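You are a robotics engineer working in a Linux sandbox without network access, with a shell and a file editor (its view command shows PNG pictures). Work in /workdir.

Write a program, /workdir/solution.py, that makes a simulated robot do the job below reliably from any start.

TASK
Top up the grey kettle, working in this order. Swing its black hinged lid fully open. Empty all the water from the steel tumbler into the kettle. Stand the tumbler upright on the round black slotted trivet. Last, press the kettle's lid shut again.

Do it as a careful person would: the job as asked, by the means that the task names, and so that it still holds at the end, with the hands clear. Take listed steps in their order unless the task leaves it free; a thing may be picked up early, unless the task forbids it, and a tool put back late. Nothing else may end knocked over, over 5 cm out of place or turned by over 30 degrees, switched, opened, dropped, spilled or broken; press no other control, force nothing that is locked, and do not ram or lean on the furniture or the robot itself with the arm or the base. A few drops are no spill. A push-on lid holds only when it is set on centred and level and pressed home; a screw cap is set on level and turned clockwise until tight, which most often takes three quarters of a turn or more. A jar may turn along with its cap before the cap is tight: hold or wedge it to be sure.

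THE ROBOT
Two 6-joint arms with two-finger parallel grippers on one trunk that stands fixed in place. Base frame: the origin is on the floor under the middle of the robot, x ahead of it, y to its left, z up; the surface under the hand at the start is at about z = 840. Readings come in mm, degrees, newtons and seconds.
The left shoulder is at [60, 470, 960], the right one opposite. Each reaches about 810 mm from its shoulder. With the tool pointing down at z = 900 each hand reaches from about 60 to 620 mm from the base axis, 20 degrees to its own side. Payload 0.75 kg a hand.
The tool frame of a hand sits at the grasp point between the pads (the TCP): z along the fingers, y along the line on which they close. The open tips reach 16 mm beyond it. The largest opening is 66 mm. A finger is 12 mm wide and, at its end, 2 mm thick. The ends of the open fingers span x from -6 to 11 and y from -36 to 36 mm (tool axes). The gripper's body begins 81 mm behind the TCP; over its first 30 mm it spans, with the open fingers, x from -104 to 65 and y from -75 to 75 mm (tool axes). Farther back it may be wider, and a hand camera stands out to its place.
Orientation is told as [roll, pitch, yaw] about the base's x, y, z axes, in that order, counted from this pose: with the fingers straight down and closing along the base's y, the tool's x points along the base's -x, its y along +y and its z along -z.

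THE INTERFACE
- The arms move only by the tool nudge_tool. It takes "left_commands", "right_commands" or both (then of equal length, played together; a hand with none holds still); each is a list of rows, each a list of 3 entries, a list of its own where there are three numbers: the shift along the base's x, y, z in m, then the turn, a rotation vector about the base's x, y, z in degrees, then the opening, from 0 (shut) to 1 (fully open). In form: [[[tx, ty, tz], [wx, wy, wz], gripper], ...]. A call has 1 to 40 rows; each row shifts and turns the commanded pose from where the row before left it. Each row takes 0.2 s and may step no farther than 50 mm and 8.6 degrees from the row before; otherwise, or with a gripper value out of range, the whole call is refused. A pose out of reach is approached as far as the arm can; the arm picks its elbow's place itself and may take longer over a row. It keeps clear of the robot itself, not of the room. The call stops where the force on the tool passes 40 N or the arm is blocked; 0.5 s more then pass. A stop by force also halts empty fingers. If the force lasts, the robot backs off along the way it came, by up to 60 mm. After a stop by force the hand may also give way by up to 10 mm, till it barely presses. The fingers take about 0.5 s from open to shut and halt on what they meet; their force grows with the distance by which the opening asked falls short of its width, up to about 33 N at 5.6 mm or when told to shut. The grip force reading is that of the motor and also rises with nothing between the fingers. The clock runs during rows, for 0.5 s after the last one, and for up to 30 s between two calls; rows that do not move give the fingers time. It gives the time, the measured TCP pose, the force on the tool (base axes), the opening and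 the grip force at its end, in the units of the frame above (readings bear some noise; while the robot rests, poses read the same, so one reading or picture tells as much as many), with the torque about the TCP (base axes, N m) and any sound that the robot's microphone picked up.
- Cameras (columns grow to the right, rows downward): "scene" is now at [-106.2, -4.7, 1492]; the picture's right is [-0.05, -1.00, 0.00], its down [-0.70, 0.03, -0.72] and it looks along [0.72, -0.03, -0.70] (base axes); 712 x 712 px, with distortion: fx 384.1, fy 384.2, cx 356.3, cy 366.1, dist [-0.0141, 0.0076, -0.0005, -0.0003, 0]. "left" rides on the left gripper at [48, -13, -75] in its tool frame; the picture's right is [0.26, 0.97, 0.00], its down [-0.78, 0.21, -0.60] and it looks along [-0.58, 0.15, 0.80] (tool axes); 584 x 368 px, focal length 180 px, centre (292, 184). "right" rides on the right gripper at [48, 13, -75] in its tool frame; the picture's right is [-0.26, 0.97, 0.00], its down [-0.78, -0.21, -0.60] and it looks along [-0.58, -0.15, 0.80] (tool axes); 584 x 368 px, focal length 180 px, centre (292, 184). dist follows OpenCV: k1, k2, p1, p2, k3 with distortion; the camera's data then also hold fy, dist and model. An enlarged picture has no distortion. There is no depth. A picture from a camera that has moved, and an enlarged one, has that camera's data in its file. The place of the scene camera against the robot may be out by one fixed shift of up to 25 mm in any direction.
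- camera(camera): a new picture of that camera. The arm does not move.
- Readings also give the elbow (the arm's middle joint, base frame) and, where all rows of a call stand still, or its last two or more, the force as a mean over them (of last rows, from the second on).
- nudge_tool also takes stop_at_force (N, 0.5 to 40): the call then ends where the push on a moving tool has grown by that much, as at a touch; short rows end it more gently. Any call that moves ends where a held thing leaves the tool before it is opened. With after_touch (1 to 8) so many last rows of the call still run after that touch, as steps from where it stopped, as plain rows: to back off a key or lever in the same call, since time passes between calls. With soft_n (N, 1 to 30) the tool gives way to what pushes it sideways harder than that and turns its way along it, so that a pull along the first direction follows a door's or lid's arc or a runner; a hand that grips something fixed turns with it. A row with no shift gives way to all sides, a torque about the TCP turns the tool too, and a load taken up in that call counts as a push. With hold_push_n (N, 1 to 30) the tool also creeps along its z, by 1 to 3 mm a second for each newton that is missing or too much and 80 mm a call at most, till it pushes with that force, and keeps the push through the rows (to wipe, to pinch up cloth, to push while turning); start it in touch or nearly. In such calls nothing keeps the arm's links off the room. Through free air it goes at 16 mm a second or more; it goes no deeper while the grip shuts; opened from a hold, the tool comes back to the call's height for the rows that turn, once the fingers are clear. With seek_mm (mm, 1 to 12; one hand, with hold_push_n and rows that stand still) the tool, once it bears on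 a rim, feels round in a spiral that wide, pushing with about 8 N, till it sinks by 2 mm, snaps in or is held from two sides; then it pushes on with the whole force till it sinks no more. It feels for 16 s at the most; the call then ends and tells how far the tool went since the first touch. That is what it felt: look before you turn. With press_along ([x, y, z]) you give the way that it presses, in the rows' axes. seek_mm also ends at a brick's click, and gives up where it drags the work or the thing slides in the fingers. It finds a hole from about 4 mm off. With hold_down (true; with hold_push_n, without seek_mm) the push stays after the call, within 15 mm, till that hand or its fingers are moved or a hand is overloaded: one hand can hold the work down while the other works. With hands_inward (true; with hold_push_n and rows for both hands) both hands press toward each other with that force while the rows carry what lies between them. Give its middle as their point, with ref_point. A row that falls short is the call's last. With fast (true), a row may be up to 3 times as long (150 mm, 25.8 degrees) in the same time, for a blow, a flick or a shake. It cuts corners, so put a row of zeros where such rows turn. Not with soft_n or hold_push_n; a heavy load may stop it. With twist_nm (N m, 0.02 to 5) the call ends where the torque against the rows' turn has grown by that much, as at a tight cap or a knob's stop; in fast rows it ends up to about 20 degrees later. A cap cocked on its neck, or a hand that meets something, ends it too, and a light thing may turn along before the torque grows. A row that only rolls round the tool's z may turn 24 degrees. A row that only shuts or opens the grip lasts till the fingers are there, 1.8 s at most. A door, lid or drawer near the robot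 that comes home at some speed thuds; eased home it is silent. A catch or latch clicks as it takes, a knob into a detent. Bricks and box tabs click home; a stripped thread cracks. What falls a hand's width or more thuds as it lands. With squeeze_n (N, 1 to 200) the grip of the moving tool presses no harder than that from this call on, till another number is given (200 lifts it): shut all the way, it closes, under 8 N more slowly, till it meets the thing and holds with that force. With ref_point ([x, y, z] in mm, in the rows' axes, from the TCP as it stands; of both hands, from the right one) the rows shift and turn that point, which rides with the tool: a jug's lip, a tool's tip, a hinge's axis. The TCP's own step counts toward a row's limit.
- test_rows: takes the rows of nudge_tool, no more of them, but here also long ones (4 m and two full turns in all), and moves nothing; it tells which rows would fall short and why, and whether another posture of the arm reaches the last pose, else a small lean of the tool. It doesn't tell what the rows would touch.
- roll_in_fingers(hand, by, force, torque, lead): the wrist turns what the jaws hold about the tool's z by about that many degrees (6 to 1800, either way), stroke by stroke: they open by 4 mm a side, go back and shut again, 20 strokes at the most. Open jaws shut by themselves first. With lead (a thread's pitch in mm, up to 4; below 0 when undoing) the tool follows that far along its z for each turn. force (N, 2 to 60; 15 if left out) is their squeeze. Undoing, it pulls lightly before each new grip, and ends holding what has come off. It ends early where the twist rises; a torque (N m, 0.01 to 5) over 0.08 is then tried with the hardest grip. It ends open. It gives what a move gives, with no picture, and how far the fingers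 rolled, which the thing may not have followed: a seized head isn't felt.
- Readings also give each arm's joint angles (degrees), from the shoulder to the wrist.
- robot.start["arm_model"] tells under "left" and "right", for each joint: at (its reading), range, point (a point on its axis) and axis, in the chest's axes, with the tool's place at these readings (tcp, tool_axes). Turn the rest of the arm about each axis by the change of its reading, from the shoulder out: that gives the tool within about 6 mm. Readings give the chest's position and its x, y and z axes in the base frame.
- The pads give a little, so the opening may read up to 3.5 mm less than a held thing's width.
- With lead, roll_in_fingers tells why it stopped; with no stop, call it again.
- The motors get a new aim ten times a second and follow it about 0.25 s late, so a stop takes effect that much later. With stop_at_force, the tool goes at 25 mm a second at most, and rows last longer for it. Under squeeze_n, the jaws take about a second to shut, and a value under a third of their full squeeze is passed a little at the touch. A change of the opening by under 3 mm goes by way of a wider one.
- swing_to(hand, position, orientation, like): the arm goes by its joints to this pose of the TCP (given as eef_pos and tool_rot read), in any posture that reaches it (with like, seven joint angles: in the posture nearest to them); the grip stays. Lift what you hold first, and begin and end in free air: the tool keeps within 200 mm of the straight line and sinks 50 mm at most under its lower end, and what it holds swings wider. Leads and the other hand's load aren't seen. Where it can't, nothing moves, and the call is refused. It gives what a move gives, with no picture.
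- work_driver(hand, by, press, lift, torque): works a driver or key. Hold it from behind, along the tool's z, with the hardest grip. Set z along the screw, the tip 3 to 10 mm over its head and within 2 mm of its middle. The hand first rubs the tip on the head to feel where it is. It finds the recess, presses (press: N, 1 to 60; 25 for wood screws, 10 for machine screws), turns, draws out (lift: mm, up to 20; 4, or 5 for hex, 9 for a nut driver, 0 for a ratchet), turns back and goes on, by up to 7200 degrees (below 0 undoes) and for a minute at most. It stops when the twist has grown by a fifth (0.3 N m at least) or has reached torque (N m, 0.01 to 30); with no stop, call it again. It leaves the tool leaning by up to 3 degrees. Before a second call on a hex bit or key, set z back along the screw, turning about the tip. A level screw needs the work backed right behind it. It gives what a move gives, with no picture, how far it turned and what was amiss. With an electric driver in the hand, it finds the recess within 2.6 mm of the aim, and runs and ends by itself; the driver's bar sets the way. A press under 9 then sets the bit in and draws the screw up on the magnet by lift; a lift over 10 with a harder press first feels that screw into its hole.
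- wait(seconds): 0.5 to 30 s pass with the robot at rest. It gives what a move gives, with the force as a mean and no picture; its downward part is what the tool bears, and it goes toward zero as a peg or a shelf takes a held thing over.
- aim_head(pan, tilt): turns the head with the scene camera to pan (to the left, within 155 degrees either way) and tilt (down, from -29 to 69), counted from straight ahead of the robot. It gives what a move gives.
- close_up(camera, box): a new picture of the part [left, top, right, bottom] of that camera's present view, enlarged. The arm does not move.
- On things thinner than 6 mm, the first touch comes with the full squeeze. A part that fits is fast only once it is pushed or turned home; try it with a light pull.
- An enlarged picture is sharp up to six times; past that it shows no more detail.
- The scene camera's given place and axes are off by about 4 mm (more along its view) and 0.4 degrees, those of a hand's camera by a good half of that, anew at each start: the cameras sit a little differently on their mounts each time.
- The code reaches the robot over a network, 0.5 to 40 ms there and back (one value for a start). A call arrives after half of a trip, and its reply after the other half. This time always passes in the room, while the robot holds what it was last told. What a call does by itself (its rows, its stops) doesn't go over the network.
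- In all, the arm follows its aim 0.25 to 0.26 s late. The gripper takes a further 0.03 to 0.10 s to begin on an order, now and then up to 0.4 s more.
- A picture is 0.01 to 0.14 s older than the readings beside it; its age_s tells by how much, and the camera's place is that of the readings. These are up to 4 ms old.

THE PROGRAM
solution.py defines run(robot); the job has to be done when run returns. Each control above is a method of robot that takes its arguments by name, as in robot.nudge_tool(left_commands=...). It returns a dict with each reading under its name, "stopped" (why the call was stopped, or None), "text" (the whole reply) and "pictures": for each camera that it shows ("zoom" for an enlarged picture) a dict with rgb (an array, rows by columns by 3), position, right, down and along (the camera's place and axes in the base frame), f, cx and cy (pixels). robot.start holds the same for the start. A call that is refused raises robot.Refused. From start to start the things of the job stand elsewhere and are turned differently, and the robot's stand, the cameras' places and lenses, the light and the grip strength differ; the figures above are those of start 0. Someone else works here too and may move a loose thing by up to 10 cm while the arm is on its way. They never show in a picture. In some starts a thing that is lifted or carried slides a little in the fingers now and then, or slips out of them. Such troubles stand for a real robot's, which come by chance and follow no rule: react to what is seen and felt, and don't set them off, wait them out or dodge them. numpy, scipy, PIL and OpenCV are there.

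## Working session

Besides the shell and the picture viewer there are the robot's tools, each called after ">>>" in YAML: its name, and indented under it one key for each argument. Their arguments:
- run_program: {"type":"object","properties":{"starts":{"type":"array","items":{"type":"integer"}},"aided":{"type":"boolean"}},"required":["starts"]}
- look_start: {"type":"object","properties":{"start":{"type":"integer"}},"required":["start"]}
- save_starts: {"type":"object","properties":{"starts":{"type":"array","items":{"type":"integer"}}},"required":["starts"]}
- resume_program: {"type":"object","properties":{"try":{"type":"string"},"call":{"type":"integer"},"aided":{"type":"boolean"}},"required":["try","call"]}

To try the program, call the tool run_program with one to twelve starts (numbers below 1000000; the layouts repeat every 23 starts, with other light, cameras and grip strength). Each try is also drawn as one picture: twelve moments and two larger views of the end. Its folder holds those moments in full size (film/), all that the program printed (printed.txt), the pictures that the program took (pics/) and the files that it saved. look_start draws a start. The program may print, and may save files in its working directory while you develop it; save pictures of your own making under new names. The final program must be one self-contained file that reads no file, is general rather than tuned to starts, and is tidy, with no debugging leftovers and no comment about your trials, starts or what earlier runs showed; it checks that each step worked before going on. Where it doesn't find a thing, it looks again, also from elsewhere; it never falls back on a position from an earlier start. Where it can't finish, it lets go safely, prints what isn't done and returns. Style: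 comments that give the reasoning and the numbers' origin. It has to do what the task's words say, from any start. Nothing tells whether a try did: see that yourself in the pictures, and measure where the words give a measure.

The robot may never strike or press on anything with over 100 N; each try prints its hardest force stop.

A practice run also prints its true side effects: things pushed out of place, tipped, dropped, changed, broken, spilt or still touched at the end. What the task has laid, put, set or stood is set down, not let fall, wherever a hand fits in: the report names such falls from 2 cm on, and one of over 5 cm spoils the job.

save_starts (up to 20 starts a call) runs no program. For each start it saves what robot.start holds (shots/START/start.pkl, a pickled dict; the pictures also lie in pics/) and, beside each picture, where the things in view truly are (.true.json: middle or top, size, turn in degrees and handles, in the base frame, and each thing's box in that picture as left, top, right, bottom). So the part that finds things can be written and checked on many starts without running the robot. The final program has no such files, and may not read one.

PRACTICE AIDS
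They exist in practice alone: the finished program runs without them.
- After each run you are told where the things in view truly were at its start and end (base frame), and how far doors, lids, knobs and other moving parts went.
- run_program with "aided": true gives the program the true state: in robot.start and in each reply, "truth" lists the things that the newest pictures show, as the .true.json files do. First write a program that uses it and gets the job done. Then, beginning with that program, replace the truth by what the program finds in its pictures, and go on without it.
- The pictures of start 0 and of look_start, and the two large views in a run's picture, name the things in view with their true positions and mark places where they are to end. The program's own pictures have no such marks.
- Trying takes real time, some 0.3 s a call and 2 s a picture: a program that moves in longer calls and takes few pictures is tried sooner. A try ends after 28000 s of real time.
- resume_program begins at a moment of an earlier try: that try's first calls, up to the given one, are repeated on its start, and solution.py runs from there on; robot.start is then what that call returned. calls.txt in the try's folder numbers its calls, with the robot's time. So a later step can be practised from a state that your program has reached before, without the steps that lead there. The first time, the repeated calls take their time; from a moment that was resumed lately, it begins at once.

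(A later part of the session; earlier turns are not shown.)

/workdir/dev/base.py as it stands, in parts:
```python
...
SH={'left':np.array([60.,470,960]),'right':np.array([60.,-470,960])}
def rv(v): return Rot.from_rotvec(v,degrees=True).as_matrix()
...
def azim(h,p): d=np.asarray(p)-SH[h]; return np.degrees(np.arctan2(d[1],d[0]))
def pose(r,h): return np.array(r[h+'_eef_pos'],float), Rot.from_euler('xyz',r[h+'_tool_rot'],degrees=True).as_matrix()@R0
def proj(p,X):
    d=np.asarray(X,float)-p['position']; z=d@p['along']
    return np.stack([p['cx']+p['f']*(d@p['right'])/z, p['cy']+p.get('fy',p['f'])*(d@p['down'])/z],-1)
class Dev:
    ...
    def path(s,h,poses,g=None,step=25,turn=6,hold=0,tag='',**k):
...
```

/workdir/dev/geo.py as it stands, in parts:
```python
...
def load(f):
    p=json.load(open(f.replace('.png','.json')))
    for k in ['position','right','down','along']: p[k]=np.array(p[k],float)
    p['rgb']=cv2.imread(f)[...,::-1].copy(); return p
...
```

View /workdir/dev/a.png

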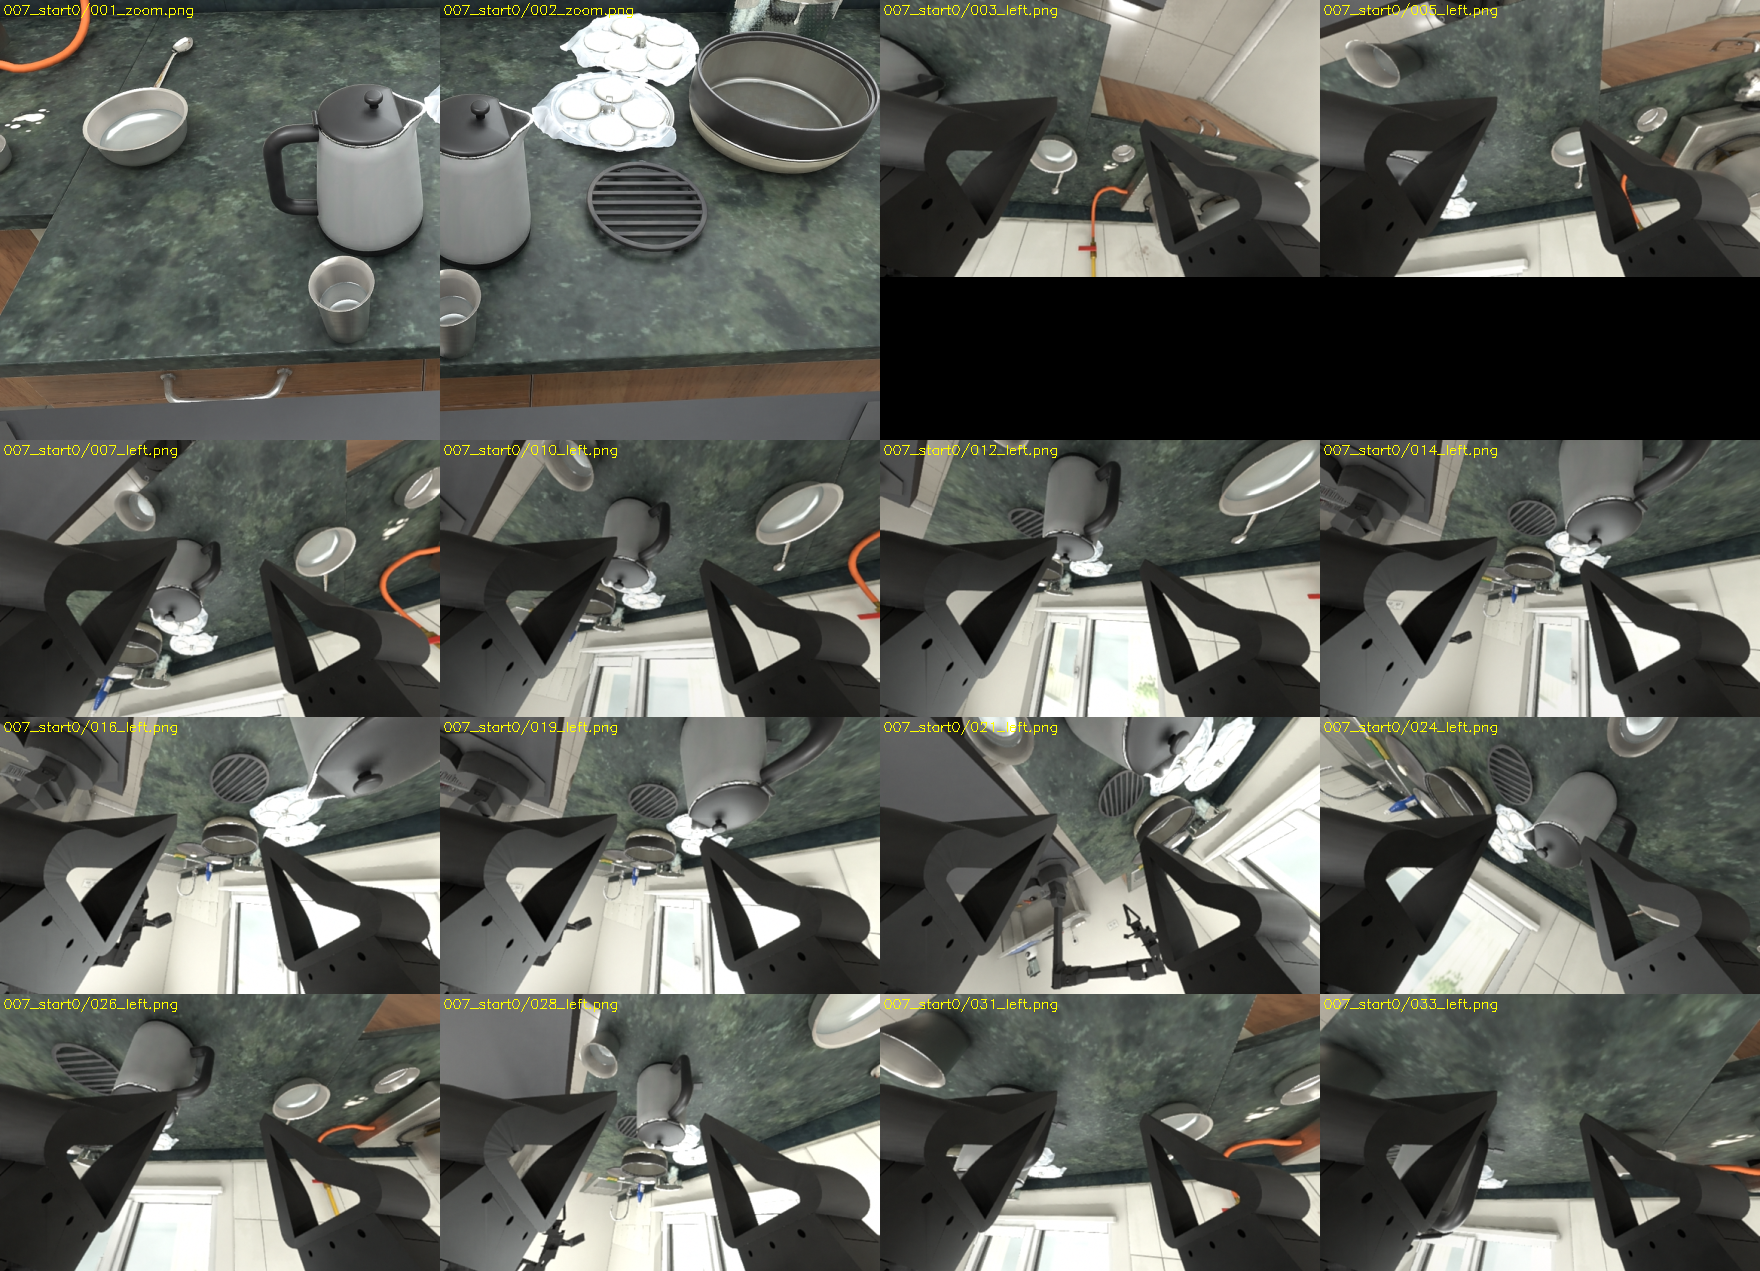

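```bash
cd /workdir; cat > dev/reg.py <<'E'
import sys; sys.path.insert(0,'/workdir/dev')
from base import *
from scipy.optimize import least_squares
MM=2.0; X0,X1,Y0,Y1=100,900,-700,700
GX,GY=np.meshgrid(np.arange(X0,X1,MM),np.arange(Y0,Y1,MM),indexing='ij')
GRID=np.stack([GX,GY,840+0*GX],-1)
def axes(p): return np.stack([p['right'],p['down'],p['along']],1)
def moved(p,x):
    A=rv(x[3:])@axes(p); return dict(p,position=p['position']+x[:3],right=A[:,0],down=A[:,1],along=A[:,2])
def ortho(p,mask=None):
    d=GRID-p['position']; z=d@p['along']; uv=proj(p,GRID).astype(np.float32)
    g=p['rgb'].astype(np.float32).mean(2)
    im=cv2.remap(g,uv[...,0]-.5,uv[...,1]-.5,cv2.INTER_LINEAR)
    m=np.ones(g.shape,np.uint8) if mask is None else mask
    ok=(cv2.remap(m,uv[...,0],uv[...,1],cv2.INTER_NEAREST)>0)&(z>20)
    ok&=z*np.linalg.norm(d,axis=-1)/np.abs(d[...,2])/p['f']<9
    return im,ok
def band(im,ok):
    l=np.log(im+12)*ok; w=ok.astype(np.float32)
    b=lambda s: cv2.GaussianBlur(l,(0,0),s)/(cv2.GaussianBlur(w,(0,0),s)+1e-6)
    d=(b(1.0)-b(5))*ok
    return np.clip(d,-.15,.15).astype(np.float32)
def make_map(pics):
    M=np.zeros(GX.shape,np.float32); W=np.zeros(GX.shape,np.float32)
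    for p in pics:
        im,ok=ortho(dict(p,rgb=cv2.GaussianBlur(p['rgb'],(0,0),0.8))); M+=band(im,ok); W+=ok
    return M/np.maximum(W,1),W>0
def fmask(h):
    m=np.ones((368,584),np.uint8)
    cv2.fillPoly(m,[np.array([[0,120],[240,122],[238,160],[150,320],[100,368],[0,368]]),np.array([[340,155],[365,152],[540,220],[584,260],[584,368],[385,368]])],0)
    return m if h=='left' else m[:,::-1].copy()
def register(p,M,Mok,h,verbose=False):
    x=np.zeros(6); mask=fmask(h)
    for half,srch,tol in [(18,30,4),(14,6,1.5),(12,3,1.0)]:
        q=moved(p,x); im,ok=ortho(q,mask); B=band(im,ok)
        good=cv2.erode((ok&Mok).astype(np.uint8),np.ones((2*half-6,2*half-6),np.uint8))
        P=[];U=[]
        for i in range(half+srch,GX.shape[0]-half-srch,10):
            for j in range(half+srch,GX.shape[1]-half-srch,10):
                if not good[i,j]: continue
                c=cv2.matchTemplate(M[i-half-srch:i+half+srch+1,j-half-srch:j+half+srch+1],B[i-half:i+half+1,j-half:j+half+1],cv2.TM_CCOEFF_NORMED)
                a,b=np.unravel_index(c.argmax(),c.shape)
                if c[a,b]<0.45 or not(0<a<2*srch and 0<b<2*srch): continue
                da=.5*(c[a-1,b]-c[a+1,b])/(c[a-1,b]-2*c[a,b]+c[a+1,b]); db=.5*(c[a,b-1]-c[a,b+1])/(c[a,b-1]-2*c[a,b]+c[a,b+1])
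                P.append(GRID[i,j]+[MM*(a+da-srch),MM*(b+db-srch),0]); U.append(proj(q,GRID[i,j]))
        if len(P)<12: return None,0,0
        P=np.array(P);U=np.array(U)
        f=lambda x:np.r_[(proj(moved(p,x),P)-U).ravel(),x[:3]/30,x[3:]/10]
        for sc in (tol*3,tol): x=least_squares(f,x,loss='cauchy',f_scale=sc/2).x
        e=np.linalg.norm(proj(moved(p,x),P)-U,axis=1)
        if verbose: print(len(P),(e<tol).sum(),np.round(x,1))
    return x,(e<tol).sum(),np.median(e)
if __name__=='__main__':
    for run in sys.argv[1:]:
        L=pickle.load(open(run+'/log.pkl','rb'))
        M,Mok=make_map([l['pics']['zoom'] for l in L if l['tag']=='map'])
        out=[]
        for l in L:
            if l['tag']!='look': continue
            h=l['h']; p=l['pics'][h]; x,n,e=register(p,M,Mok,h)
            if x is None: print(h,'fail'); continue
            t,R=l['read']; dt=x[:3]+(rv(x[3:])-np.eye(3))@(t-p['position'])
            A=rv([0,0,-azim(h,t)])
            print(h[0],np.round(l['q'])[[0,1,3,4,5,6]].astype(int),'n',n,'%.2f'%e,'tcp',np.round(A@dt,1),'rot',np.round(A@x[3:],2))
            out.append(dict(h=h,q=l['q'],t=t,R=R,dt=dt,w=x[3:],n=n))
        pickle.dump(out,open(run+'/reg.pkl','wb'))
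E
time python3 dev/reg.py runs/007_start0 runs/007_start3
```

```text
l [  0 -19  91   0 109   0] n 276 0.12 tcp [ 1.2 11.   7.2] rot [ 3.56 -1.43 -1.11]
l [ 27  -9  82   0 106   0] n 429 0.11 tcp [-0.   6.7  5.5] rot [ 3.68 -1.35 -1.3 ]
l [ 45   9  57   0 114   0] n 393 0.15 tcp [0.8 1.3 4.6] rot [ 3.61 -1.15 -0.8 ]
l [45 -4 78  0 88  0] n 318 0.20 tcp [-0.2  1.8  5.6] rot [ 4.15 -1.18 -1.17]
l [ 45 -14  93   0  68   0] n 354 0.18 tcp [-1.   0.7  6.2] rot [ 4.42 -1.27 -1.28]
l [60  4 71  0 70  0] n 162 0.68 tcp [-2.2  8.7 23.3] rot [ 3.37  0.66 -1.2 ]
l [65 28 36  0 82  0] n 271 0.72 tcp [ 0.1  4.7 11.5] rot [ 3.19 -0.24 -0.91]
l [60  6 71  0 70  0] n 131 0.75 tcp [-1.1  6.  25.2] rot [ 3.48  1.02 -1.08]
l [ 60   6  71   1  70 -61] n 167 0.83 tcp [ 0.8  3.7 24.2] rot [ 3.76  0.92 -1.32]
l [60  6 71 -1 70 60] n 280 0.27 tcp [ 1.6 -2.9  4.5] rot [ 4.54 -0.84 -1.12]
l [ 50  -3  76 -10  90  29] n 463 0.14 tcp [0.5 0.2 7.5] rot [ 4.17 -1.24 -1.34]
l [ 40  -4  77  10  90 -28] n 210 0.14 tcp [-0.5  3.2  2.7] rot [ 4.   -1.01 -1.  ]
l [ 32 -20 115   0  66   0] n 363 0.15 tcp [-1.   4.9  5.8] rot [ 4.21 -1.3  -2.43]
l [ 32 -16 131   0  45   0] n 231 0.19 tcp [-1.7  3.4  4.2] rot [ 3.92 -1.32 -3.5 ]
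l [ 32 -23 145  -1  19   2] n 202 0.21 tcp [-2.3 -0.9  5.2] rot [ 3.95 -1.38 -3.71]
l [ 28  -9  82   0 106   0] n 429 0.12 tcp [-0.   6.6  5.6] rot [ 3.64 -1.32 -1.29]
r [  0 -19  91   0 109   0] n 206 0.24 tcp [3.4 0.5 3.2] rot [-0.2  -0.65  2.53]
r [ 28  -9  83   0 106   0] n 190 0.46 tcp [ 5.  -2.   3.7] rot [ 0.21 -0.67  2.46]
r [ 45   9  58   0 113   0] n 332 0.30 tcp [ 5.9 -0.6  4.9] rot [ 0.02 -0.69  2.52]
r [45 -5 78  0 88  0] n 160 1.04 tcp [ 4.9 -6.8 12.2] rot [-0.24 -0.26  2.73]
r [ 45 -15  93   0  68   0] n 228 0.75 tcp [ 7.6 -9.5 13.4] rot [-0.9   0.49  2.51]
r [60  4 72  0 70  0] n 265 0.30 tcp [ 5.8 -0.5  7.5] rot [-1.5  -0.61  2.24]
r [65 27 38  0 81  0] n 333 0.13 tcp [ 7.1 -0.9  7.6] rot [-1.45 -0.7   2.19]
r [60  6 71  0 70  0] n 257 0.32 tcp [ 5.9 -1.2  7.7] rot [-1.37 -0.6   2.29]
r [ 60   6  71   1  70 -60] n 250 0.13 tcp [ 6.4 -0.9  5.7] rot [-1.54 -0.41  2.32]
r [61  5 71 -1 70 60] n 318 0.25 tcp [ 5.9 -1.6  6.7] rot [-1.58 -0.91  2.23]
r [ 51  -3  76 -10  90  29] n 313 0.46 tcp [ 4.5 -0.6  5.3] rot [-0.89 -0.58  2.64]
r [ 40  -5  77  10  90 -28] n 143 1.19 tcp [11.3 -9.2 17.8] rot [-0.17  0.87  2.46]
r [ 32 -20 115   0  66   0] n 168 0.42 tcp [5.2 0.1 3.5] rot [-0.96 -0.41  2.73]
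r [ 32 -16 131   0  45   0] n 45 1.26 tcp [12.3 -2.4 -6.9] rot [-2.27  0.4   1.85]
r [ 32 -23 145   0  19   0] n 98 0.45 tcp [4.  1.9 3.6] rot [-1.73 -0.29  2.68]
r [ 28  -8  82   0 106   0] n 277 0.22 tcp [ 4.7 -1.2  3.4] rot [ 0.08 -0.66  2.62]
l [  0 -19  91   0 109   0] n 260 0.15 tcp [ 7.4 11.6 10.4] rot [-2.25  0.91  2.31]
l [ 28  -9  82   0 107   0] n 271 0.11 tcp [ 1.9 14.7  8.9] rot [-2.32  0.72  2.45]
l [ 45   9  56   0 114   0] n 351 0.14 tcp [-1.8 16.6  8.8] rot [-2.23  0.57  1.95]
l [45 -4 78  0 88  0] n 282 0.22 tcp [-1.8 16.5  7.7] rot [-3.06  0.55  2.08]
l [ 45 -14  92   0  69   0] n 255 0.24 tcp [-0.7 17.2  6.8] rot [-3.6   0.68  2.1 ]
l [60  3 72  0 70  0] n 157 0.33 tcp [-2.1 18.1 11.8] rot [-3.57  1.13  1.85]
l [65 26 39  0 80  0] n 302 0.21 tcp [-0.5 17.1 10. ] rot [-3.42  0.93  1.7 ]
l [60  5 71  0 70  0] n 187 0.36 tcp [-1.6 18.6 13. ] rot [-3.63  1.24  1.99]
l [ 60   5  71   1  70 -60] n 82 0.80 tcp [-28.3  48.5  22.7] rot [-5.33  0.68  0.34]
l [61  5 71 -1 70 60] n 358 0.15 tcp [-2.9 14.1  6. ] rot [-3.51  0.67  2.1 ]
l [ 51  -3  75 -10  91  29] n 243 0.68 tcp [ 2.4 10.  -0.6] rot [-1.78  0.92  2.83]
l [ 40  -5  77  10  91 -29] n 262 0.17 tcp [ 1.1 15.9 10. ] rot [-2.95  0.83  2.01]
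l [ 32 -19 115   0  65   0] n 293 0.20 tcp [ 1.6 16.6  4.5] rot [-3.3   0.68  3.08]
l [ 32 -16 130   0  45   0] n 178 0.24 tcp [ 2.4 17.8  1.9] rot [-3.1   0.77  3.94]
l [ 32 -23 145   0  19   0] n 196 0.26 tcp [ 2.8 21.4  0.1] rot [-3.61  0.67  3.74]
l [ 28  -8  82   0 106   0] n 270 0.13 tcp [ 1.9 14.8  9. ] rot [-2.38  0.74  2.47]
r [  0 -19  91   0 109   0] n 192 0.23 tcp [ 8.6 -9.6  7.3] rot [-0.09  0.72  3.27]
r [ 27  -9  83   0 106   0] n 222 0.18 tcp [  6.3 -13.1   5.7] rot [-0.41  0.83  3.19]
r [ 45   9  57   0 114   1] n 249 0.28 tcp [  3.2 -14.9   6.6] rot [-0.35  0.93  3.27]
r [45 -4 78  0 88  0] n 205 0.35 tcp [  4.6 -15.1   4.5] rot [-1.34  1.03  3.16]
r [ 45 -15  92   0  68   0] n 234 0.47 tcp [  8.5 -14.9   7.4] rot [-1.91  1.73  2.69]
r [60  4 72  0 70  1] n 314 0.17 tcp [  4.8 -14.6   4.1] rot [-2.08  1.27  2.69]
r [65 26 38  0 80  0] n 289 0.12 tcp [  5.3 -13.8   2.8] rot [-2.14  1.18  2.77]
r [61  5 71  0 70  0] n 309 0.20 tcp [  4.8 -14.1   3.8] rot [-2.03  1.26  2.71]
r [ 60   5  71   0  70 -60] n 260 0.06 tcp [  6.2 -16.6   6.7] rot [-2.07  1.33  2.84]
r [61  5 72 -1 70 60] n 355 0.13 tcp [  4.7 -10.8   3.5] rot [-2.1   1.17  2.75]
r [ 51  -3  76 -10  91  29] n 422 0.18 tcp [  3.6 -13.7   4.6] rot [-1.36  1.33  2.95]
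r [ 40  -5  77  10  90 -28] n 215 0.68 tcp [  7.  -13.3  12.6] rot [-1.32  1.42  2.91]
r [ 32 -20 115   0  65   0] n 223 0.27 tcp [  7.6 -14.6   2. ] rot [-1.26  1.05  3.24]
r [ 32 -16 131   0  45   0] n 132 0.25 tcp [  8.1 -15.   -0.2] rot [-1.34  1.02  3.21]
r [ 32 -24 145   0  19   0] n 90 0.31 tcp [  8.5 -15.9  -4.5] rot [-2.3   0.79  3.13]
r [ 28  -9  83   0 106   0] n 233 0.18 tcp [  6.4 -13.4   5.9] rot [-0.38  0.89  3.18]
real	0m29.964s
user	0m29.007s
sys	0m0.682s
```

```bash
cd /workdir; cat > dev/t2.py <<'E'
from reg import *
L=pickle.load(open('/workdir/runs/007_start0/log.pkl','rb'))
maps=[l['pics']['zoom'] for l in L if l['tag']=='map']
M,Mok=make_map(maps)
looks=[l for l in L if l['tag']=='look']
ims=[cv2.cvtColor(np.clip(128+M*800,0,255).astype(np.uint8),cv2.COLOR_GRAY2BGR)]
for k,x in [(5,[0,0,0,0,0,0]),(19,[0]*6),(29,[0]*6)]:
    l=looks[k]; h=l['h']; p=l['pics'][h]
    x,n,e=register(p,M,Mok,h,True)
    im,ok=ortho(moved(p,x),fmask(h)); B=band(im,ok)
    ims.append(np.clip(128+np.dstack([M,B,B])*800,0,255).astype(np.uint8))
cv2.imwrite('/workdir/dev/a.png',np.vstack([np.hstack([i[::-1,::-1] for i in ims[:2]]),np.hstack([i[::-1,::-1] for i in ims[2:]])]))
E
cd dev; python3 t2.py
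```

```text
374 261 [ 5.7 10.8 24.3  1.8 -2.2 -1. ]
373 220 [ 7.6  9.8 24.8  2.1 -2.4 -1.4]
229 162 [ 6.2  6.  23.5  2.3 -2.6 -1.2]
491 311 [ 9.8 -1.1  7.5 -0.3 -0.8  2.4]
421 206 [11.  -3.9 11.8 -0.  -0.3  2.7]
337 160 [10.  -4.1 11.8  0.  -0.4  2.7]
181 113 [ 10.2   2.7 -10.1  -2.1  -1.5   2.1]
174 78 [10.4  4.7 -7.  -2.2 -1.   1.9]
128 45 [11.7  4.3 -6.9 -2.1 -0.9  1.8]
```

View /workdir/dev/a.png

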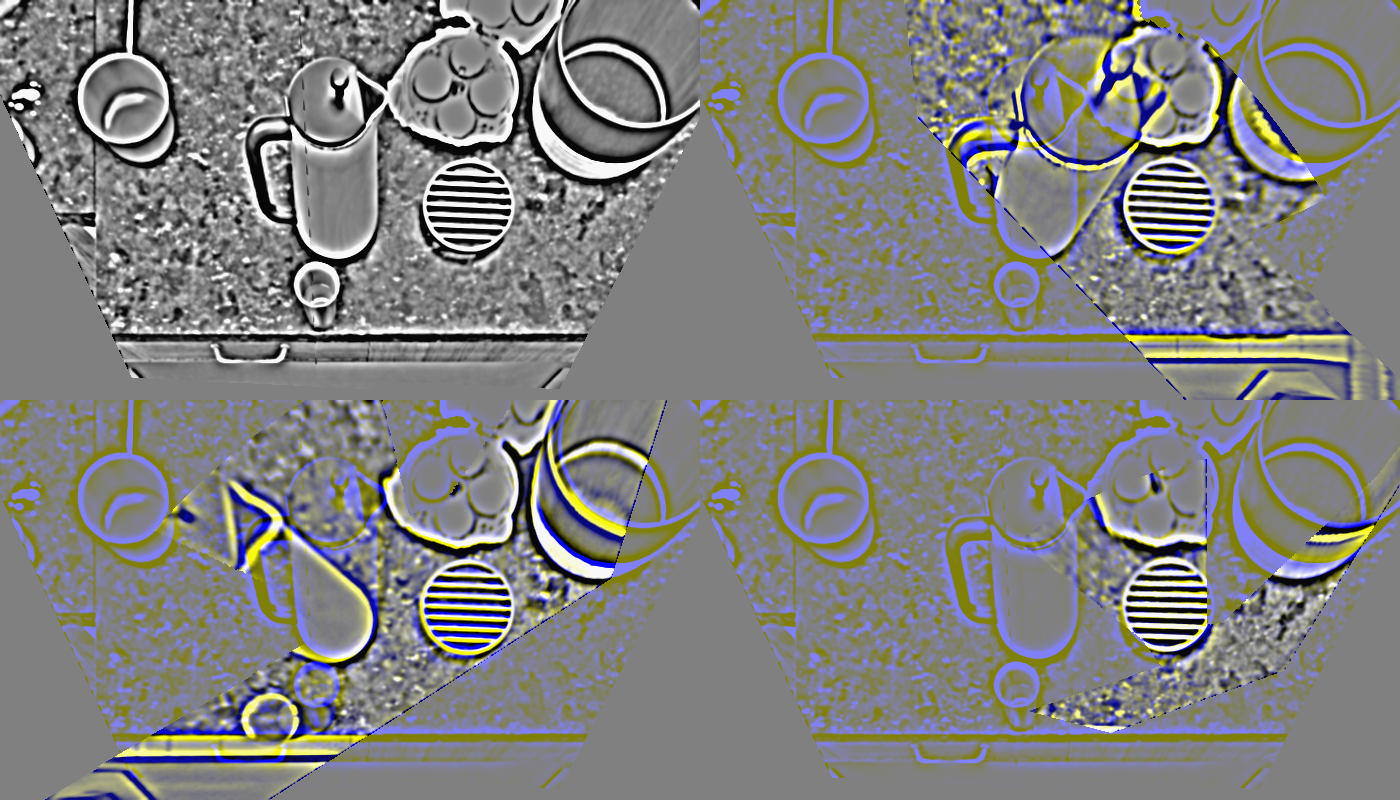

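```bash
cd /workdir; cat > dev/reg2.py <<'E'
import sys; sys.path.insert(0,'/workdir/dev')
from reg import *
def bare_mask(pics,T):
    I=np.zeros(GX.shape,np.float32); W=I.copy()
    for p in pics:
        im,ok=ortho(p); I+=im*ok; W+=ok
    I/=np.maximum(W,1); ok=W>0
    l=np.log(I+12); med=np.median(l[ok&(GX>230)&(GX<600)&(abs(GY)<400)])
    g=cv2.GaussianBlur(l,(0,0),1.5); gr=np.hypot(*np.gradient(g))
    bad=(g>med+0.75)|(gr>0.10)|~ok
    bad=cv2.morphologyEx(bad.astype(np.uint8),cv2.MORPH_CLOSE,np.ones((9,9),np.uint8))
    n,lab,st,_=cv2.connectedComponentsWithStats(bad); bad=(st[lab,4]>60)&(lab>0)
    bad=bad.astype(np.uint8); cam=pics[0]['position']
    for c,r,top in T:
        pts=np.array([[c[0]+r*np.cos(a),c[1]+r*np.sin(a),z] for a in np.linspace(0,6.28,24) for z in (840,top)])
        q=cam+(pts-cam)*((840-cam[2])/(pts[:,2]-cam[2]))[:,None]
        cv2.fillConvexPoly(bad,cv2.convexHull(np.stack([(q[:,1]-Y0)/MM,(q[:,0]-X0)/MM],1).astype(np.int32)),1)
    good=1-cv2.dilate(bad,np.ones((5,5),np.uint8))
    n,lab,st,_=cv2.connectedComponentsWithStats(good)
    keep=[i for i in range(1,n) if st[i,4]>1500 and GX[lab==i].mean()>260]
    return np.isin(lab,keep)
def register2(p,M,Mok,h,x=None):
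    x=np.zeros(6) if x is None else x; mask=fmask(h)
    for half,srch,tol in [(16,30,3),(12,5,1.2),(12,3,0.8)]:
        q=moved(p,x); im,ok=ortho(q,mask); B=band(im,ok)
        k=np.ones((2*half-6,2*half-6),np.uint8)
        good=cv2.erode((ok&Mok).astype(np.uint8),k)
        P=[];U=[]
        for i in range(half+srch,GX.shape[0]-half-srch,9):
            for j in range(half+srch,GX.shape[1]-half-srch,9):
                if not good[i,j]: continue
                c=cv2.matchTemplate(M[i-half-srch:i+half+srch+1,j-half-srch:j+half+srch+1],B[i-half:i+half+1,j-half:j+half+1],cv2.TM_CCOEFF_NORMED)
                a,b=np.unravel_index(c.argmax(),c.shape)
                if c[a,b]<0.5 or not(0<a<2*srch and 0<b<2*srch): continue
                da=.5*(c[a-1,b]-c[a+1,b])/(c[a-1,b]-2*c[a,b]+c[a+1,b]); db=.5*(c[a,b-1]-c[a,b+1])/(c[a,b-1]-2*c[a,b]+c[a,b+1])
                P.append(GRID[i,j]+[MM*(a+da-srch),MM*(b+db-srch),0]); U.append(proj(q,GRID[i,j]))
        if len(P)<12: return None
        P=np.array(P);U=np.array(U)
        f=lambda x:np.r_[(proj(moved(p,x),P)-U).ravel(),x[:3]/30,x[3:]/10]
        for sc in (tol*3,tol): x=least_squares(f,x,loss='cauchy',f_scale=sc/2).x
        e=np.linalg.norm(proj(moved(p,x),P)-U,axis=1)
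    k=e<tol
    return x,P[k],U[k],np.median(e),len(P)
if __name__=='__main__':
    for run in sys.argv[1:]:
        L=pickle.load(open(run+'/log.pkl','rb'))
        maps=[l['pics']['zoom'] for l in L if l['tag']=='map']
        T={}
        for l in L:
            if l['tag']=='map':
                for o in l['r']['truth']: T[o['name']]=o
        Mok=bare_mask(maps,[(T['kettle lid']['centre'],85,1040),(T['steel tumbler']['centre'],45,937),(T['trivet'].get('centre',T['trivet'].get('top')),100,860)])
        M,_=make_map(maps); 
        cv2.imwrite('/workdir/dev/a.png',np.clip(128+np.dstack([M,M,M-.1*~Mok])*800,0,255).astype(np.uint8)[::-1,::-1])
        M=M*Mok
        out=[]
        for l in L:
            if l['tag']!='look': continue
            h=l['h']; p=l['pics'][h]; r=register2(p,M,Mok,h)
            if r is None: print(h,'fail'); continue
            x,P,U,e,n=r
            t,R=l['read']; dt=x[:3]+(rv(x[3:])-np.eye(3))@(t-p['position'])
            A=rv([0,0,-azim(h,t)])
            if e>0.25 or len(P)<30: print(h[0],np.round(l['q'])[[0,1,3,4,5,6]].astype(int),'n',len(P),n,'%.2f'%e,'tcp',np.round(A@dt,1),'rot',np.round(A@x[3:],2))
            out.append(dict(h=h,q=l['q'],t=t,R=R,x=x,P=P,U=U,e=e,cam={k:v for k,v in p.items() if k!='rgb'},scene={k:v for k,v in maps[0].items() if k!='rgb'}))
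        pickle.dump(out,open(run+'/reg.pkl','wb'))
E
cat > dev/bund.py <<'E'
import sys; sys.path.insert(0,'/workdir/dev')
from reg import *
def myq(h,q):
    s=-1 if h=='left' else 1
    return np.array([s*q[0],q[1],q[3],s*q[4],q[5],s*q[6]],float)
def rz(a): a=np.radians(a); c,s=np.cos(a),np.sin(a); return np.array([[c,-s,0],[s,c,0],[0,0,1]])
def ry(a): a=np.radians(a); c,s=np.cos(a),np.sin(a); return np.array([[c,0,s],[0,1,0],[-s,0,c]])
def chain(h,q):
    A=rz(q[0]); B=A@ry(q[1]); C=B@ry(q[2]); D=C@rz(q[3]); E=D@ry(q[4]); F=E@rz(q[5])
    s=SH[h]; e=s+B@[60,0,300]; w=e+C[:,2]*300; t=w+F[:,2]*199.7
    return t,F,[s,s,e,w,w,t],[A[:,2],B[:,1],C[:,1],D[:,2],E[:,1],F[:,2]]
def torque(h,q):
    t,F,P,A=chain(h,q)
    ms=[(0.8,1,P[1]+(P[2]-P[1])*.75),(0.75,2,P[2]+(P[3]-P[2])*.62),(0.11,4,P[3]+45*F[:,2]),(0.68,5,P[3]+F@[-21,0,112])]
    return np.array([sum(np.cross((c-P[j])/1000,[0,0,-9.81*m])@A[j] for m,k,c in ms if k>=j) for j in range(6)])
def run_bundle(runs,verbose=True):
    D=[pickle.load(open(r+'/reg.pkl','rb')) for r in runs]
    out=[]
    for V in D:
        V=[v for v in V if v['e']<0.3 and len(v['P'])>=25]
        sc=V[0]['scene']
        for v in V:
            k=np.random.default_rng(0).permutation(len(v['P']))[:80]; v['P']=v['P'][k]; v['U']=v['U'][k]
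            v['mq']=myq(v['h'],v['q']); v['tau']=torque(v['h'],v['mq']); v['fk']=chain(v['h'],v['mq'])[:2]
        def res_view(v,s,a,dq):
            r=(v['P']-sc['position'])@rv(s[3:]).T; c=sc['position']+s[:3]; P=c+r*((840-c[2])/r[:,2])[:,None]
            t,F=chain(v['h'],v['mq']+a[:6]+a[12:18]*v['tau']+dq)[:2]; Q=F@v['fk'][1].T
            t=t+Q@(v['t']-v['fk'][0]); R=Q@v['R']
            pos=t+Q@(v['cam']['position']-v['t'])+R@a[6:9]; A=rv(R@a[9:12])@Q@axes(v['cam'])
            return (proj(dict(v['cam'],position=pos,right=A[:,0],down=A[:,1],along=A[:,2]),P)-v['U']).ravel()/0.4
        sig=np.r_[[8]*3,[.5]*3,np.tile(np.r_[[3]*6,[2]*3,[.25]*3,1e-3,.3,.3,2,2,2],2),np.tile([.15]*6,len(V))]
        x=np.zeros(len(sig))
        for it in range(5):
            H=np.diag(1/sig**2); g=x/sig**2; rr=[]
            for i,v in enumerate(V):
                o=6+18*(v['h']=='right'); idx=np.r_[0:6,o:o+18,42+6*i:48+6*i]
                f=lambda y:res_view(v,y[:6],y[6:24],y[24:]); y=x[idx]; r=f(y)
                J=np.stack([(f(y+1e-3*e)-r)/1e-3 for e in np.eye(30)],1)
                H[np.ix_(idx,idx)]+=J.T@J; g[idx]+=J.T@r; rr.append(np.sqrt(np.mean(r**2))*.4)
            x-=np.linalg.solve(H,g)
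        sd=np.sqrt(np.diag(np.linalg.inv(H)))
        np.set_printoptions(precision=2,suppress=True,linewidth=170)
        print('scene',x[:6],sd[:6])
        for o in (6,24): print('off',x[o:o+6],'mount',x[o+6:o+12],'flex',x[o+12:o+18])
        print('sd',sd[6:24])
        dq=x[42:].reshape(-1,6); print('dq rms',np.sqrt((dq**2).mean(0)),'px',np.mean(rr))
        if verbose:
            for v,d,r in zip(V,dq,rr): print(v['h'][0],np.round(v['mq']).astype(int),d,'%.2f'%r, v['tau'][1:])
if __name__=='__main__': run_bundle(sys.argv[2:],int(sys.argv[1]))
E
time python3 dev/reg2.py runs/007_start0 runs/007_start3; python3 dev/bund.py 1 runs/007_start0; python3 dev/bund.py 0 runs/007_start3
```

```text
scene [ 2.66 -1.23 -5.87 -0.06 -0.14 -0.43] [0.64 0.56 0.53 0.02 0.02 0.07]
off [-1.88  0.29 -0.93  3.9  -0.92  0.78] mount [ 0.93 -1.51 -1.18 -0.15 -0.25  0.02] flex [ 0.    0.09  0.05 -0.46 -0.25  0.32]
off [-0.2  -0.28  0.4  -0.45 -0.57 -2.46] mount [-1.46  0.03 -1.12 -0.27  0.01 -0.03] flex [ 0.    0.03 -0.07 -0.27 -0.41  0.35]
sd [0.09 0.25 0.79 0.08 0.19 0.27 0.59 0.52 0.51 0.08 0.14 0.25 0.   0.03 0.2  0.68 0.3  1.42]
dq rms [0.1  0.06 0.07 0.08 0.04 0.07] px 0.1495405557442444
l [  0 -19  91   0 109   0] [-0.07 -0.13 -0.04 -0.3   0.05 -0.13] 0.15 [ 2.74  3.64 -0.    0.13  0.  ]
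l [-27  -9  82   0 106   0] [-0.06 -0.06 -0.04 -0.13 -0.03 -0.04] 0.08 [ 3.99  3.68  0.    0.14 -0.  ]
l [-45   9  57   0 114   0] [-0.07 -0.05 -0.11 -0.   -0.01  0.03] 0.12 [ 5.77  3.52 -0.    0.14 -0.  ]
l [-45  -4  78   0  88   0] [-0.13 -0.01 -0.05  0.07  0.05 -0.03] 0.13 [ 4.7   3.93  0.    0.39 -0.  ]
l [-45 -14  93   0  68   0] [-0.07  0.08  0.    0.09 -0.01 -0.04] 0.13 [3.81 4.17 0.   0.56 0.  ]
l [-60   4  71   0  70   0] [ 0.01  0.05 -0.02  0.07  0.03  0.08] 0.14 [ 5.83  4.14  0.    0.57 -0.  ]
l [-65  28  36   0  82   0] [ 0.06 -0.07 -0.05  0.05  0.    0.22] 0.18 [ 7.91  3.87 -0.    0.57 -0.  ]
l [-60   6  71   0  70   0] [-0.    0.   -0.03  0.07  0.04  0.09] 0.14 [ 6.02  4.15  0.    0.55 -0.  ]
l [-60   6  71  -1  70  61] [ 0.    0.11 -0.01  0.03 -0.04  0.04] 0.12 [5.95 4.08 0.13 0.49 0.07]
l [-60   6  71   1  70 -60] [-0.05  0.03  0.03  0.14  0.01  0.01] 0.14 [ 5.94  4.08 -0.13  0.49 -0.07]
l [-50  -3  76  10  90 -29] [-0.14 -0.03  0.03 -0.01  0.06 -0.02] 0.11 [ 4.81  3.87 -0.2   0.34  0.  ]
l [-40  -4  77 -10  90  28] [-0.06  0.04 -0.06  0.05 -0.03  0.03] 0.08 [ 4.65  3.87  0.19  0.35 -0.  ]
l [-32 -20 115   0  66   0] [ 0.01  0.02  0.05 -0.01 -0.01 -0.12] 0.10 [ 3.15  4.07  0.    0.39 -0.  ]
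l [-32 -16 131   0  45   0] [ 0.22 -0.04  0.18 -0.01 -0.02 -0.08] 0.17 [3.22 3.77 0.   0.41 0.  ]
l [-32 -23 145   1  19  -2] [ 0.4   0.1   0.12  0.05 -0.06  0.02] 0.17 [ 2.4   3.75 -0.01  0.61  0.  ]
l [-28  -9  82   0 106   0] [-0.06 -0.04 -0.01 -0.15 -0.05 -0.05] 0.11 [ 3.96  3.69  0.    0.14 -0.  ]
r [  0 -19  91   0 109   0] [ 0.05 -0.01  0.06 -0.04  0.06  0.05] 0.16 [ 2.75  3.64 -0.    0.13  0.  ]
r [ 28  -9  83   0 106   0] [-0.   -0.03  0.01  0.03 -0.02  0.03] 0.16 [ 3.99  3.69  0.    0.14 -0.  ]
r [ 45   9  58   0 113   0] [ 0.03 -0.03 -0.12 -0.   -0.03  0.08] 0.18 [5.74 3.53 0.   0.14 0.  ]
r [45 -5 78  0 88  0] [-0.04 -0.06  0.03 -0.   -0.01 -0.01] 0.19 [ 4.66  3.93  0.    0.39 -0.  ]
r [ 45 -15  93   0  68   0] [-0.05 -0.    0.06  0.    0.04 -0.05] 0.17 [3.78 4.17 0.   0.56 0.  ]
r [60  4 72  0 70  0] [-0.05  0.04 -0.03  0.02 -0.04 -0.06] 0.14 [ 5.84  4.14  0.    0.57 -0.  ]
r [65 27 38  0 81  0] [-0.07 -0.03 -0.09  0.01 -0.06  0.01] 0.15 [7.89 3.91 0.   0.57 0.  ]
r [60  6 71  0 70  0] [-0.05  0.02 -0.06 -0.   -0.02 -0.02] 0.10 [ 6.03  4.14  0.    0.55 -0.  ]
r [ 60   6  71   1  70 -60] [-0.09  0.11 -0.08  0.   -0.07 -0.01] 0.15 [ 5.95  4.09 -0.13  0.49 -0.07]
r [61  5 71 -1 70 60] [-0.   -0.02 -0.04 -0.04 -0.01  0.02] 0.17 [5.92 4.08 0.13 0.49 0.07]
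r [ 51  -3  76 -10  90  29] [ 0.02 -0.06 -0.01  0.01  0.02  0.03] 0.17 [ 4.78  3.87  0.2   0.34 -0.  ]
r [ 40  -5  77  10  90 -28] [ 0.01  0.06 -0.04 -0.02 -0.02  0.02] 0.16 [ 4.6   3.86 -0.19  0.35  0.  ]
r [ 32 -20 115   0  66   0] [ 0.03  0.04  0.08 -0.02  0.02 -0.02] 0.19 [ 3.1   4.07 -0.    0.39  0.  ]
r [ 32 -16 131   0  45   0] [ 0.08 -0.07  0.14  0.03  0.03 -0.05] 0.21 [ 3.25  3.77 -0.    0.41 -0.  ]
r [ 32 -23 145   0  19   0] [ 0.16  0.08  0.09 -0.03  0.1  -0.01] 0.23 [ 2.42  3.75 -0.    0.61  0.  ]
r [ 28  -8  82   0 106   0] [-0.03 -0.05  0.02  0.06  0.01  0.  ] 0.17 [ 4.01  3.69 -0.    0.14 -0.  ]
scene [ -4.27  -1.05 -13.13  -0.02   0.29  -0.23] [0.71 0.59 0.58 0.02 0.02 0.08]
off [ 0.81 -0.32  0.57 -2.6   1.   -1.96] mount [ 0.49  3.03  1.66  0.14 -0.03 -0.05] flex [ 0.   -0.   -0.1   0.14 -0.03 -0.17]
off [ 0.06  0.09 -0.13 -0.21  1.29 -3.08] mount [ 2.11 -1.16  2.77 -0.02 -0.04  0.  ] flex [ 0.   -0.01 -0.01  0.04  0.11  0.04]
sd [0.1  0.25 0.8  0.08 0.19 0.27 0.63 0.56 0.56 0.08 0.14 0.25 0.   0.03 0.2  0.68 0.32 1.45]
dq rms [0.04 0.03 0.02 0.03 0.03 0.02] px 0.12370343537123082
real	0m16.837s
user	0m16.475s
sys	0m0.510s
```

View /workdir/dev/a.png

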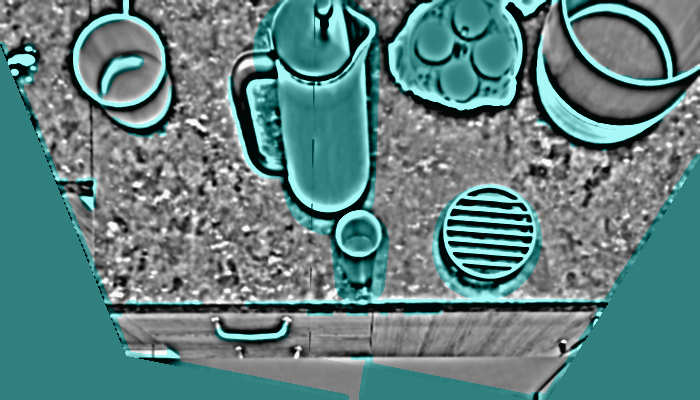

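```bash
cd /workdir; sed -e 's/t=t+Q@(v\[.t.\]-v\[.fk.\]\[0\]); R=Q@v\[.R.\]/t=t+Q@(v["t"]-v["fk"][0]); R=Q@v["R"]; B=rv([a[21],a[22],0]); t=SH[v["h"]]+B@(t-SH[v["h"]])+a[18:21]; Q=B@Q; R=B@R/' -e 's/1e-3,.3,.3,2,2,2\],2)/1e-3,.3,.3,2,2,2,[5]*3,.5,.5],2)/' -e 's/o=6+18\*/o=6+23*/; s/o:o+18,42+6\*i:48+6\*i/o:o+23,52+6*i:58+6*i/; s/y\[6:24\],y\[24:\]/y[6:29],y[29:]/; s/np.eye(30)/np.eye(35)/; s/for o in (6,24)/for o in (6,29)/; s/x\[o+12:o+18\])/x[o+12:o+18],"base",x[o+18:o+23])/; s/x\[42:\]/x[52:]/; s/sd\[6:24\]/sd[6:29]/' dev/bund.py > dev/bund2.py; python3 dev/bund2.py 0 runs/007_start0 runs/007_start3
```

```text
scene [ 1.76 -2.48 -6.8  -0.05 -0.15 -0.16] [3.32 3.37 0.81 0.02 0.02 0.33]
off [-1.4   0.47  0.22  3.42 -1.21  0.86] mount [ 1.32 -0.6  -0.68 -0.01 -0.26  0.01] flex [ 0.    0.01 -0.09 -0.28  0.04  0.05] base [-1.35 -1.5   1.12  0.29 -0.55]
off [ 0.03 -0.45  0.38 -0.62 -0.83 -2.54] mount [-0.65 -0.92 -0.29 -0.33 -0.03 -0.01] flex [ 0.    0.    0.02 -0.14  0.14  0.02] base [0.66 2.47 1.12 0.04 0.16]
sd [0.34 0.25 0.82 0.13 0.22 0.27 0.65 0.55 0.85 0.08 0.14 0.25 0.   0.04 0.21 0.68 0.32 1.43 4.18 3.3  1.45 0.13 0.13]
dq rms [0.03 0.02 0.02 0.02 0.03 0.03] px 0.14724217555196337
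scene [ -3.3   -0.9  -13.06  -0.03   0.29  -0.16] [3.34 3.38 0.84 0.02 0.02 0.32]
off [ 0.82 -0.4   0.3  -2.43  1.03 -1.98] mount [ 0.46  2.91  1.59  0.09 -0.03 -0.05] flex [ 0.    0.02 -0.05  0.14 -0.01 -0.11] base [-0.15 -0.03 -0.31 -0.16  0.13]
off [ 0.14  0.08 -0.16 -0.22  1.37 -3.08] mount [ 1.94 -1.14  2.25 -0.01 -0.02  0.  ] flex [ 0.    0.01 -0.02  0.02  0.04  0.11] base [ 1.45  0.38 -0.84  0.04 -0.02]
sd [0.34 0.26 0.82 0.13 0.22 0.27 0.68 0.6  0.93 0.08 0.14 0.25 0.   0.04 0.21 0.68 0.33 1.45 4.2  3.31 1.5  0.14 0.13]
dq rms [0.02 0.03 0.02 0.02 0.03 0.02] px 0.12367989753667294
```

```bash
cd /workdir; cat > dev/t3.py <<'E'
from bund import *
def ik(h,p,R,near):
    w=p-199.7*R[:,2]-SH[h]; a=np.degrees(np.arctan2(w[1],w[0])); r=np.hypot(*w[:2]); D=np.hypot(r,w[2]); L1=np.hypot(60,300)
    e=np.degrees(np.arccos((D*D-L1*L1-300**2)/(2*L1*300))); u=np.degrees(np.arctan2(r,w[2])-np.arccos((D*D+L1*L1-300**2)/(2*D*L1)))
    q2=u-11.31; q4=e+11.31; M=(rz(a)@ry(q2+q4)).T@R
    b=np.degrees(np.arccos(M[2,2])); r1=np.degrees(np.arctan2(M[1,2],M[0,2])); r2=np.degrees(np.arctan2(M[2,1],-M[2,0]))
    c=[np.array([a,q2,q4,r1,b,r2]),np.array([a,q2,q4,(r1+360)%360-180,-b,(r2+360)%360-180])]
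    return min(c,key=lambda q:abs(q-near).sum())
if __name__=='__main__':
  np.set_printoptions(precision=2,suppress=True,linewidth=170)
  for run in ['007_start0','007_start3']:
    L=pickle.load(open(f'/workdir/runs/{run}/log.pkl','rb')); last={}
    for l in L:
        h=l['h']
        if l['tag']=='look': last[h]=myq(h,l['q'])
        if l['tag']!='' or h!='left': continue
        q=myq(h,l['r'][h+'_joint angles']); p,R=pose(l['r'],h); t,F=chain(h,q)[:2]
        qc=ik(h,*l['cmd'],q); qr=ik(h,p,R,q)
        print(np.round(q-last[h]).astype(int),qr-qc,torque(h,q)[[1,2,4]],t-p)
E
cd dev; python3 t3.py
```

```text
[-27  11  -8   0  -2   0] [ 0.31 -0.39  0.47 -0.    0.02 -0.3 ] [3.99 3.68 0.14] [ 0.04 -0.4   0.4 ]
[-18  18 -25   0   7   0] [ 0.11 -0.42  0.88  0.   -0.66 -0.39] [5.77 3.52 0.14] [ 0.26 -0.31 -0.21]
[  0 -14  21   0 -26   0] [ 0.01  1.48  0.11 -0.   -0.19  0.01] [4.7  3.93 0.39] [ 0.49 -0.13  0.56]
[  0 -10  15   0 -20   0] [ 0.16  1.32  0.13 -0.15 -0.06  0.27] [3.81 4.17 0.56] [ 0.35 -0.15 -0.01]
[-15  18 -22   0   2   0] [ 0.32  0.14  0.08 -0.25  0.08  0.14] [5.83 4.14 0.57] [-0.22 -0.36 -0.26]
[ -5  24 -35   0  12   0] [ 0.07  0.49 -0.49  0.05  0.5  -0.22] [7.91 3.87 0.57] [ 0.07 -0.71 -0.52]
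[  5 -22  35   0 -12   0] [-0.23  1.86  0.09 -0.05  0.06 -0.06] [6.02 4.15 0.55] [0.65 0.1  0.59]
[ 0  0  0 -1  0 61] [ 0.24  1.78  0.21 -0.83  0.28  0.65] [5.95 4.08 0.49] [ 0.44 -0.21  0.48]
[   0    0    0    2    0 -121] [-0.23  1.63 -0.01  0.93  0.38 -0.24] [5.94 4.08 0.49] [ 0.5  -0.34 -0.06]
[10 -8  5  9 20 32] [-0.38  1.45  0.    0.19 -0.42 -0.13] [4.81 3.87 0.34] [ 0.56 -0.28 -0.05]
[ 10  -1   1 -20   0  57] [-0.14  0.06  0.86 -0.02 -0.56 -0.16] [4.65 3.87 0.35] [ 0.33 -0.39  0.33]
[  8 -15  38  10 -25 -28] [-0.19  0.85 -0.01 -0.04  0.36  0.12] [3.15 4.07 0.39] [ 0.32 -0.51  0.76]
[  0   3  16   0 -20   0] [-0.06 -1.11  0.32 -0.07  0.4   0.18] [3.22 3.77 0.41] [ 0.02 -0.38 -0.2 ]
[  0  -7  15   2 -26  -2] [-0.13  0.32  0.27  1.35  0.41 -1.45] [2.4  3.75 0.61] [0.02 0.25 0.17]
[  4  14 -63  -2  87   1] [-0.48 -0.68  0.61 -0.1  -0.24 -0.21] [3.96 3.69 0.14] [ 0.18 -0.17  0.18]
[27 -9  8  0  3  0] [-0.62  0.95 -0.51 -0.01  0.06 -0.33] [2.85 3.64 0.13] [0.38 0.01 0.22]
[-28  11  -9   0  -2  -1] [-0.28 -0.47  0.4   0.21  0.18 -0.53] [3.98 3.68 0.14] [ 0.31 -0.29  0.1 ]
[-17  18 -26   0   8   0] [ 0.06 -0.14  0.41  0.11 -0.17 -0.09] [5.78 3.51 0.14] [ 0.39 -0.1  -0.03]
[  0 -14  21   0 -26   0] [-0.1   1.45 -0.15  0.1   0.   -0.01] [4.69 3.92 0.39] [ 0.17 -0.14  0.13]
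[  0 -10  14   0 -19   0] [-0.2   1.46 -0.43  0.07  0.37 -0.28] [3.82 4.17 0.56] [ 0.44  0.2  -0.13]
[-15  18 -20   0   2   0] [-0.1  -0.46  0.66  0.26  0.2  -0.3 ] [5.77 4.14 0.57] [ 0.48 -0.28 -0.13]
[ -5  23 -33   0  10   0] [ 0.31 -0.87  2.07 -0.05 -1.    0.08] [7.82 3.91 0.57] [ 0.52 -0.32 -0.36]
[  5 -21  33   0 -10   0] [ 0.17  1.55  0.21 -0.29 -0.16  0.36] [5.99 4.15 0.55] [ 0.07 -0.43  0.13]
[ 0  0  0  0  0 60] [ 0.21  1.45  0.27 -0.74  0.07  0.29] [5.93 4.09 0.49] [-0.   -0.73 -0.43]
[   0    0    0    2    0 -121] [-0.39  1.48  0.17  1.14  0.36 -0.62] [5.92 4.08 0.49] [ 0.37 -0.11  0.16]
[10 -8  4  9 20 32] [-0.59  1.62 -0.69  0.3   0.05 -0.24] [4.82 3.86 0.34] [ 0.12 -0.68 -0.26]
[ 11  -2   1 -20   0  57] [ 0.08 -0.14  0.64 -0.16 -0.17  0.06] [4.61 3.86 0.35] [0.41 0.05 0.33]
[  7 -15  38  10 -25 -28] [-0.13  0.98 -0.03 -0.06 -0.04  0.2 ] [3.17 4.07 0.39] [ 0.21 -0.13  0.08]
[  0   3  16   0 -20   0] [-0.   -1.02  0.2  -0.05  0.11  0.13] [3.23 3.78 0.41] [0.36 0.19 0.27]
[  0  -7  14   0 -26   0] [-0.35  0.44  0.1   0.4   0.15 -0.42] [2.43 3.75 0.61] [ 0.43 -0.1   0.26]
[  4  15 -63   0  88   0] [-0.71 -0.21  0.12  0.1  -0.01 -0.29] [4.02 3.68 0.14] [ 0.6  -0.23  0.02]
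[ 28 -10   9   0   2   0] [-0.7   0.67 -0.05 -0.01 -0.32 -0.6 ] [2.83 3.65 0.13] [ 0.31 -0.09 -0.  ]
```

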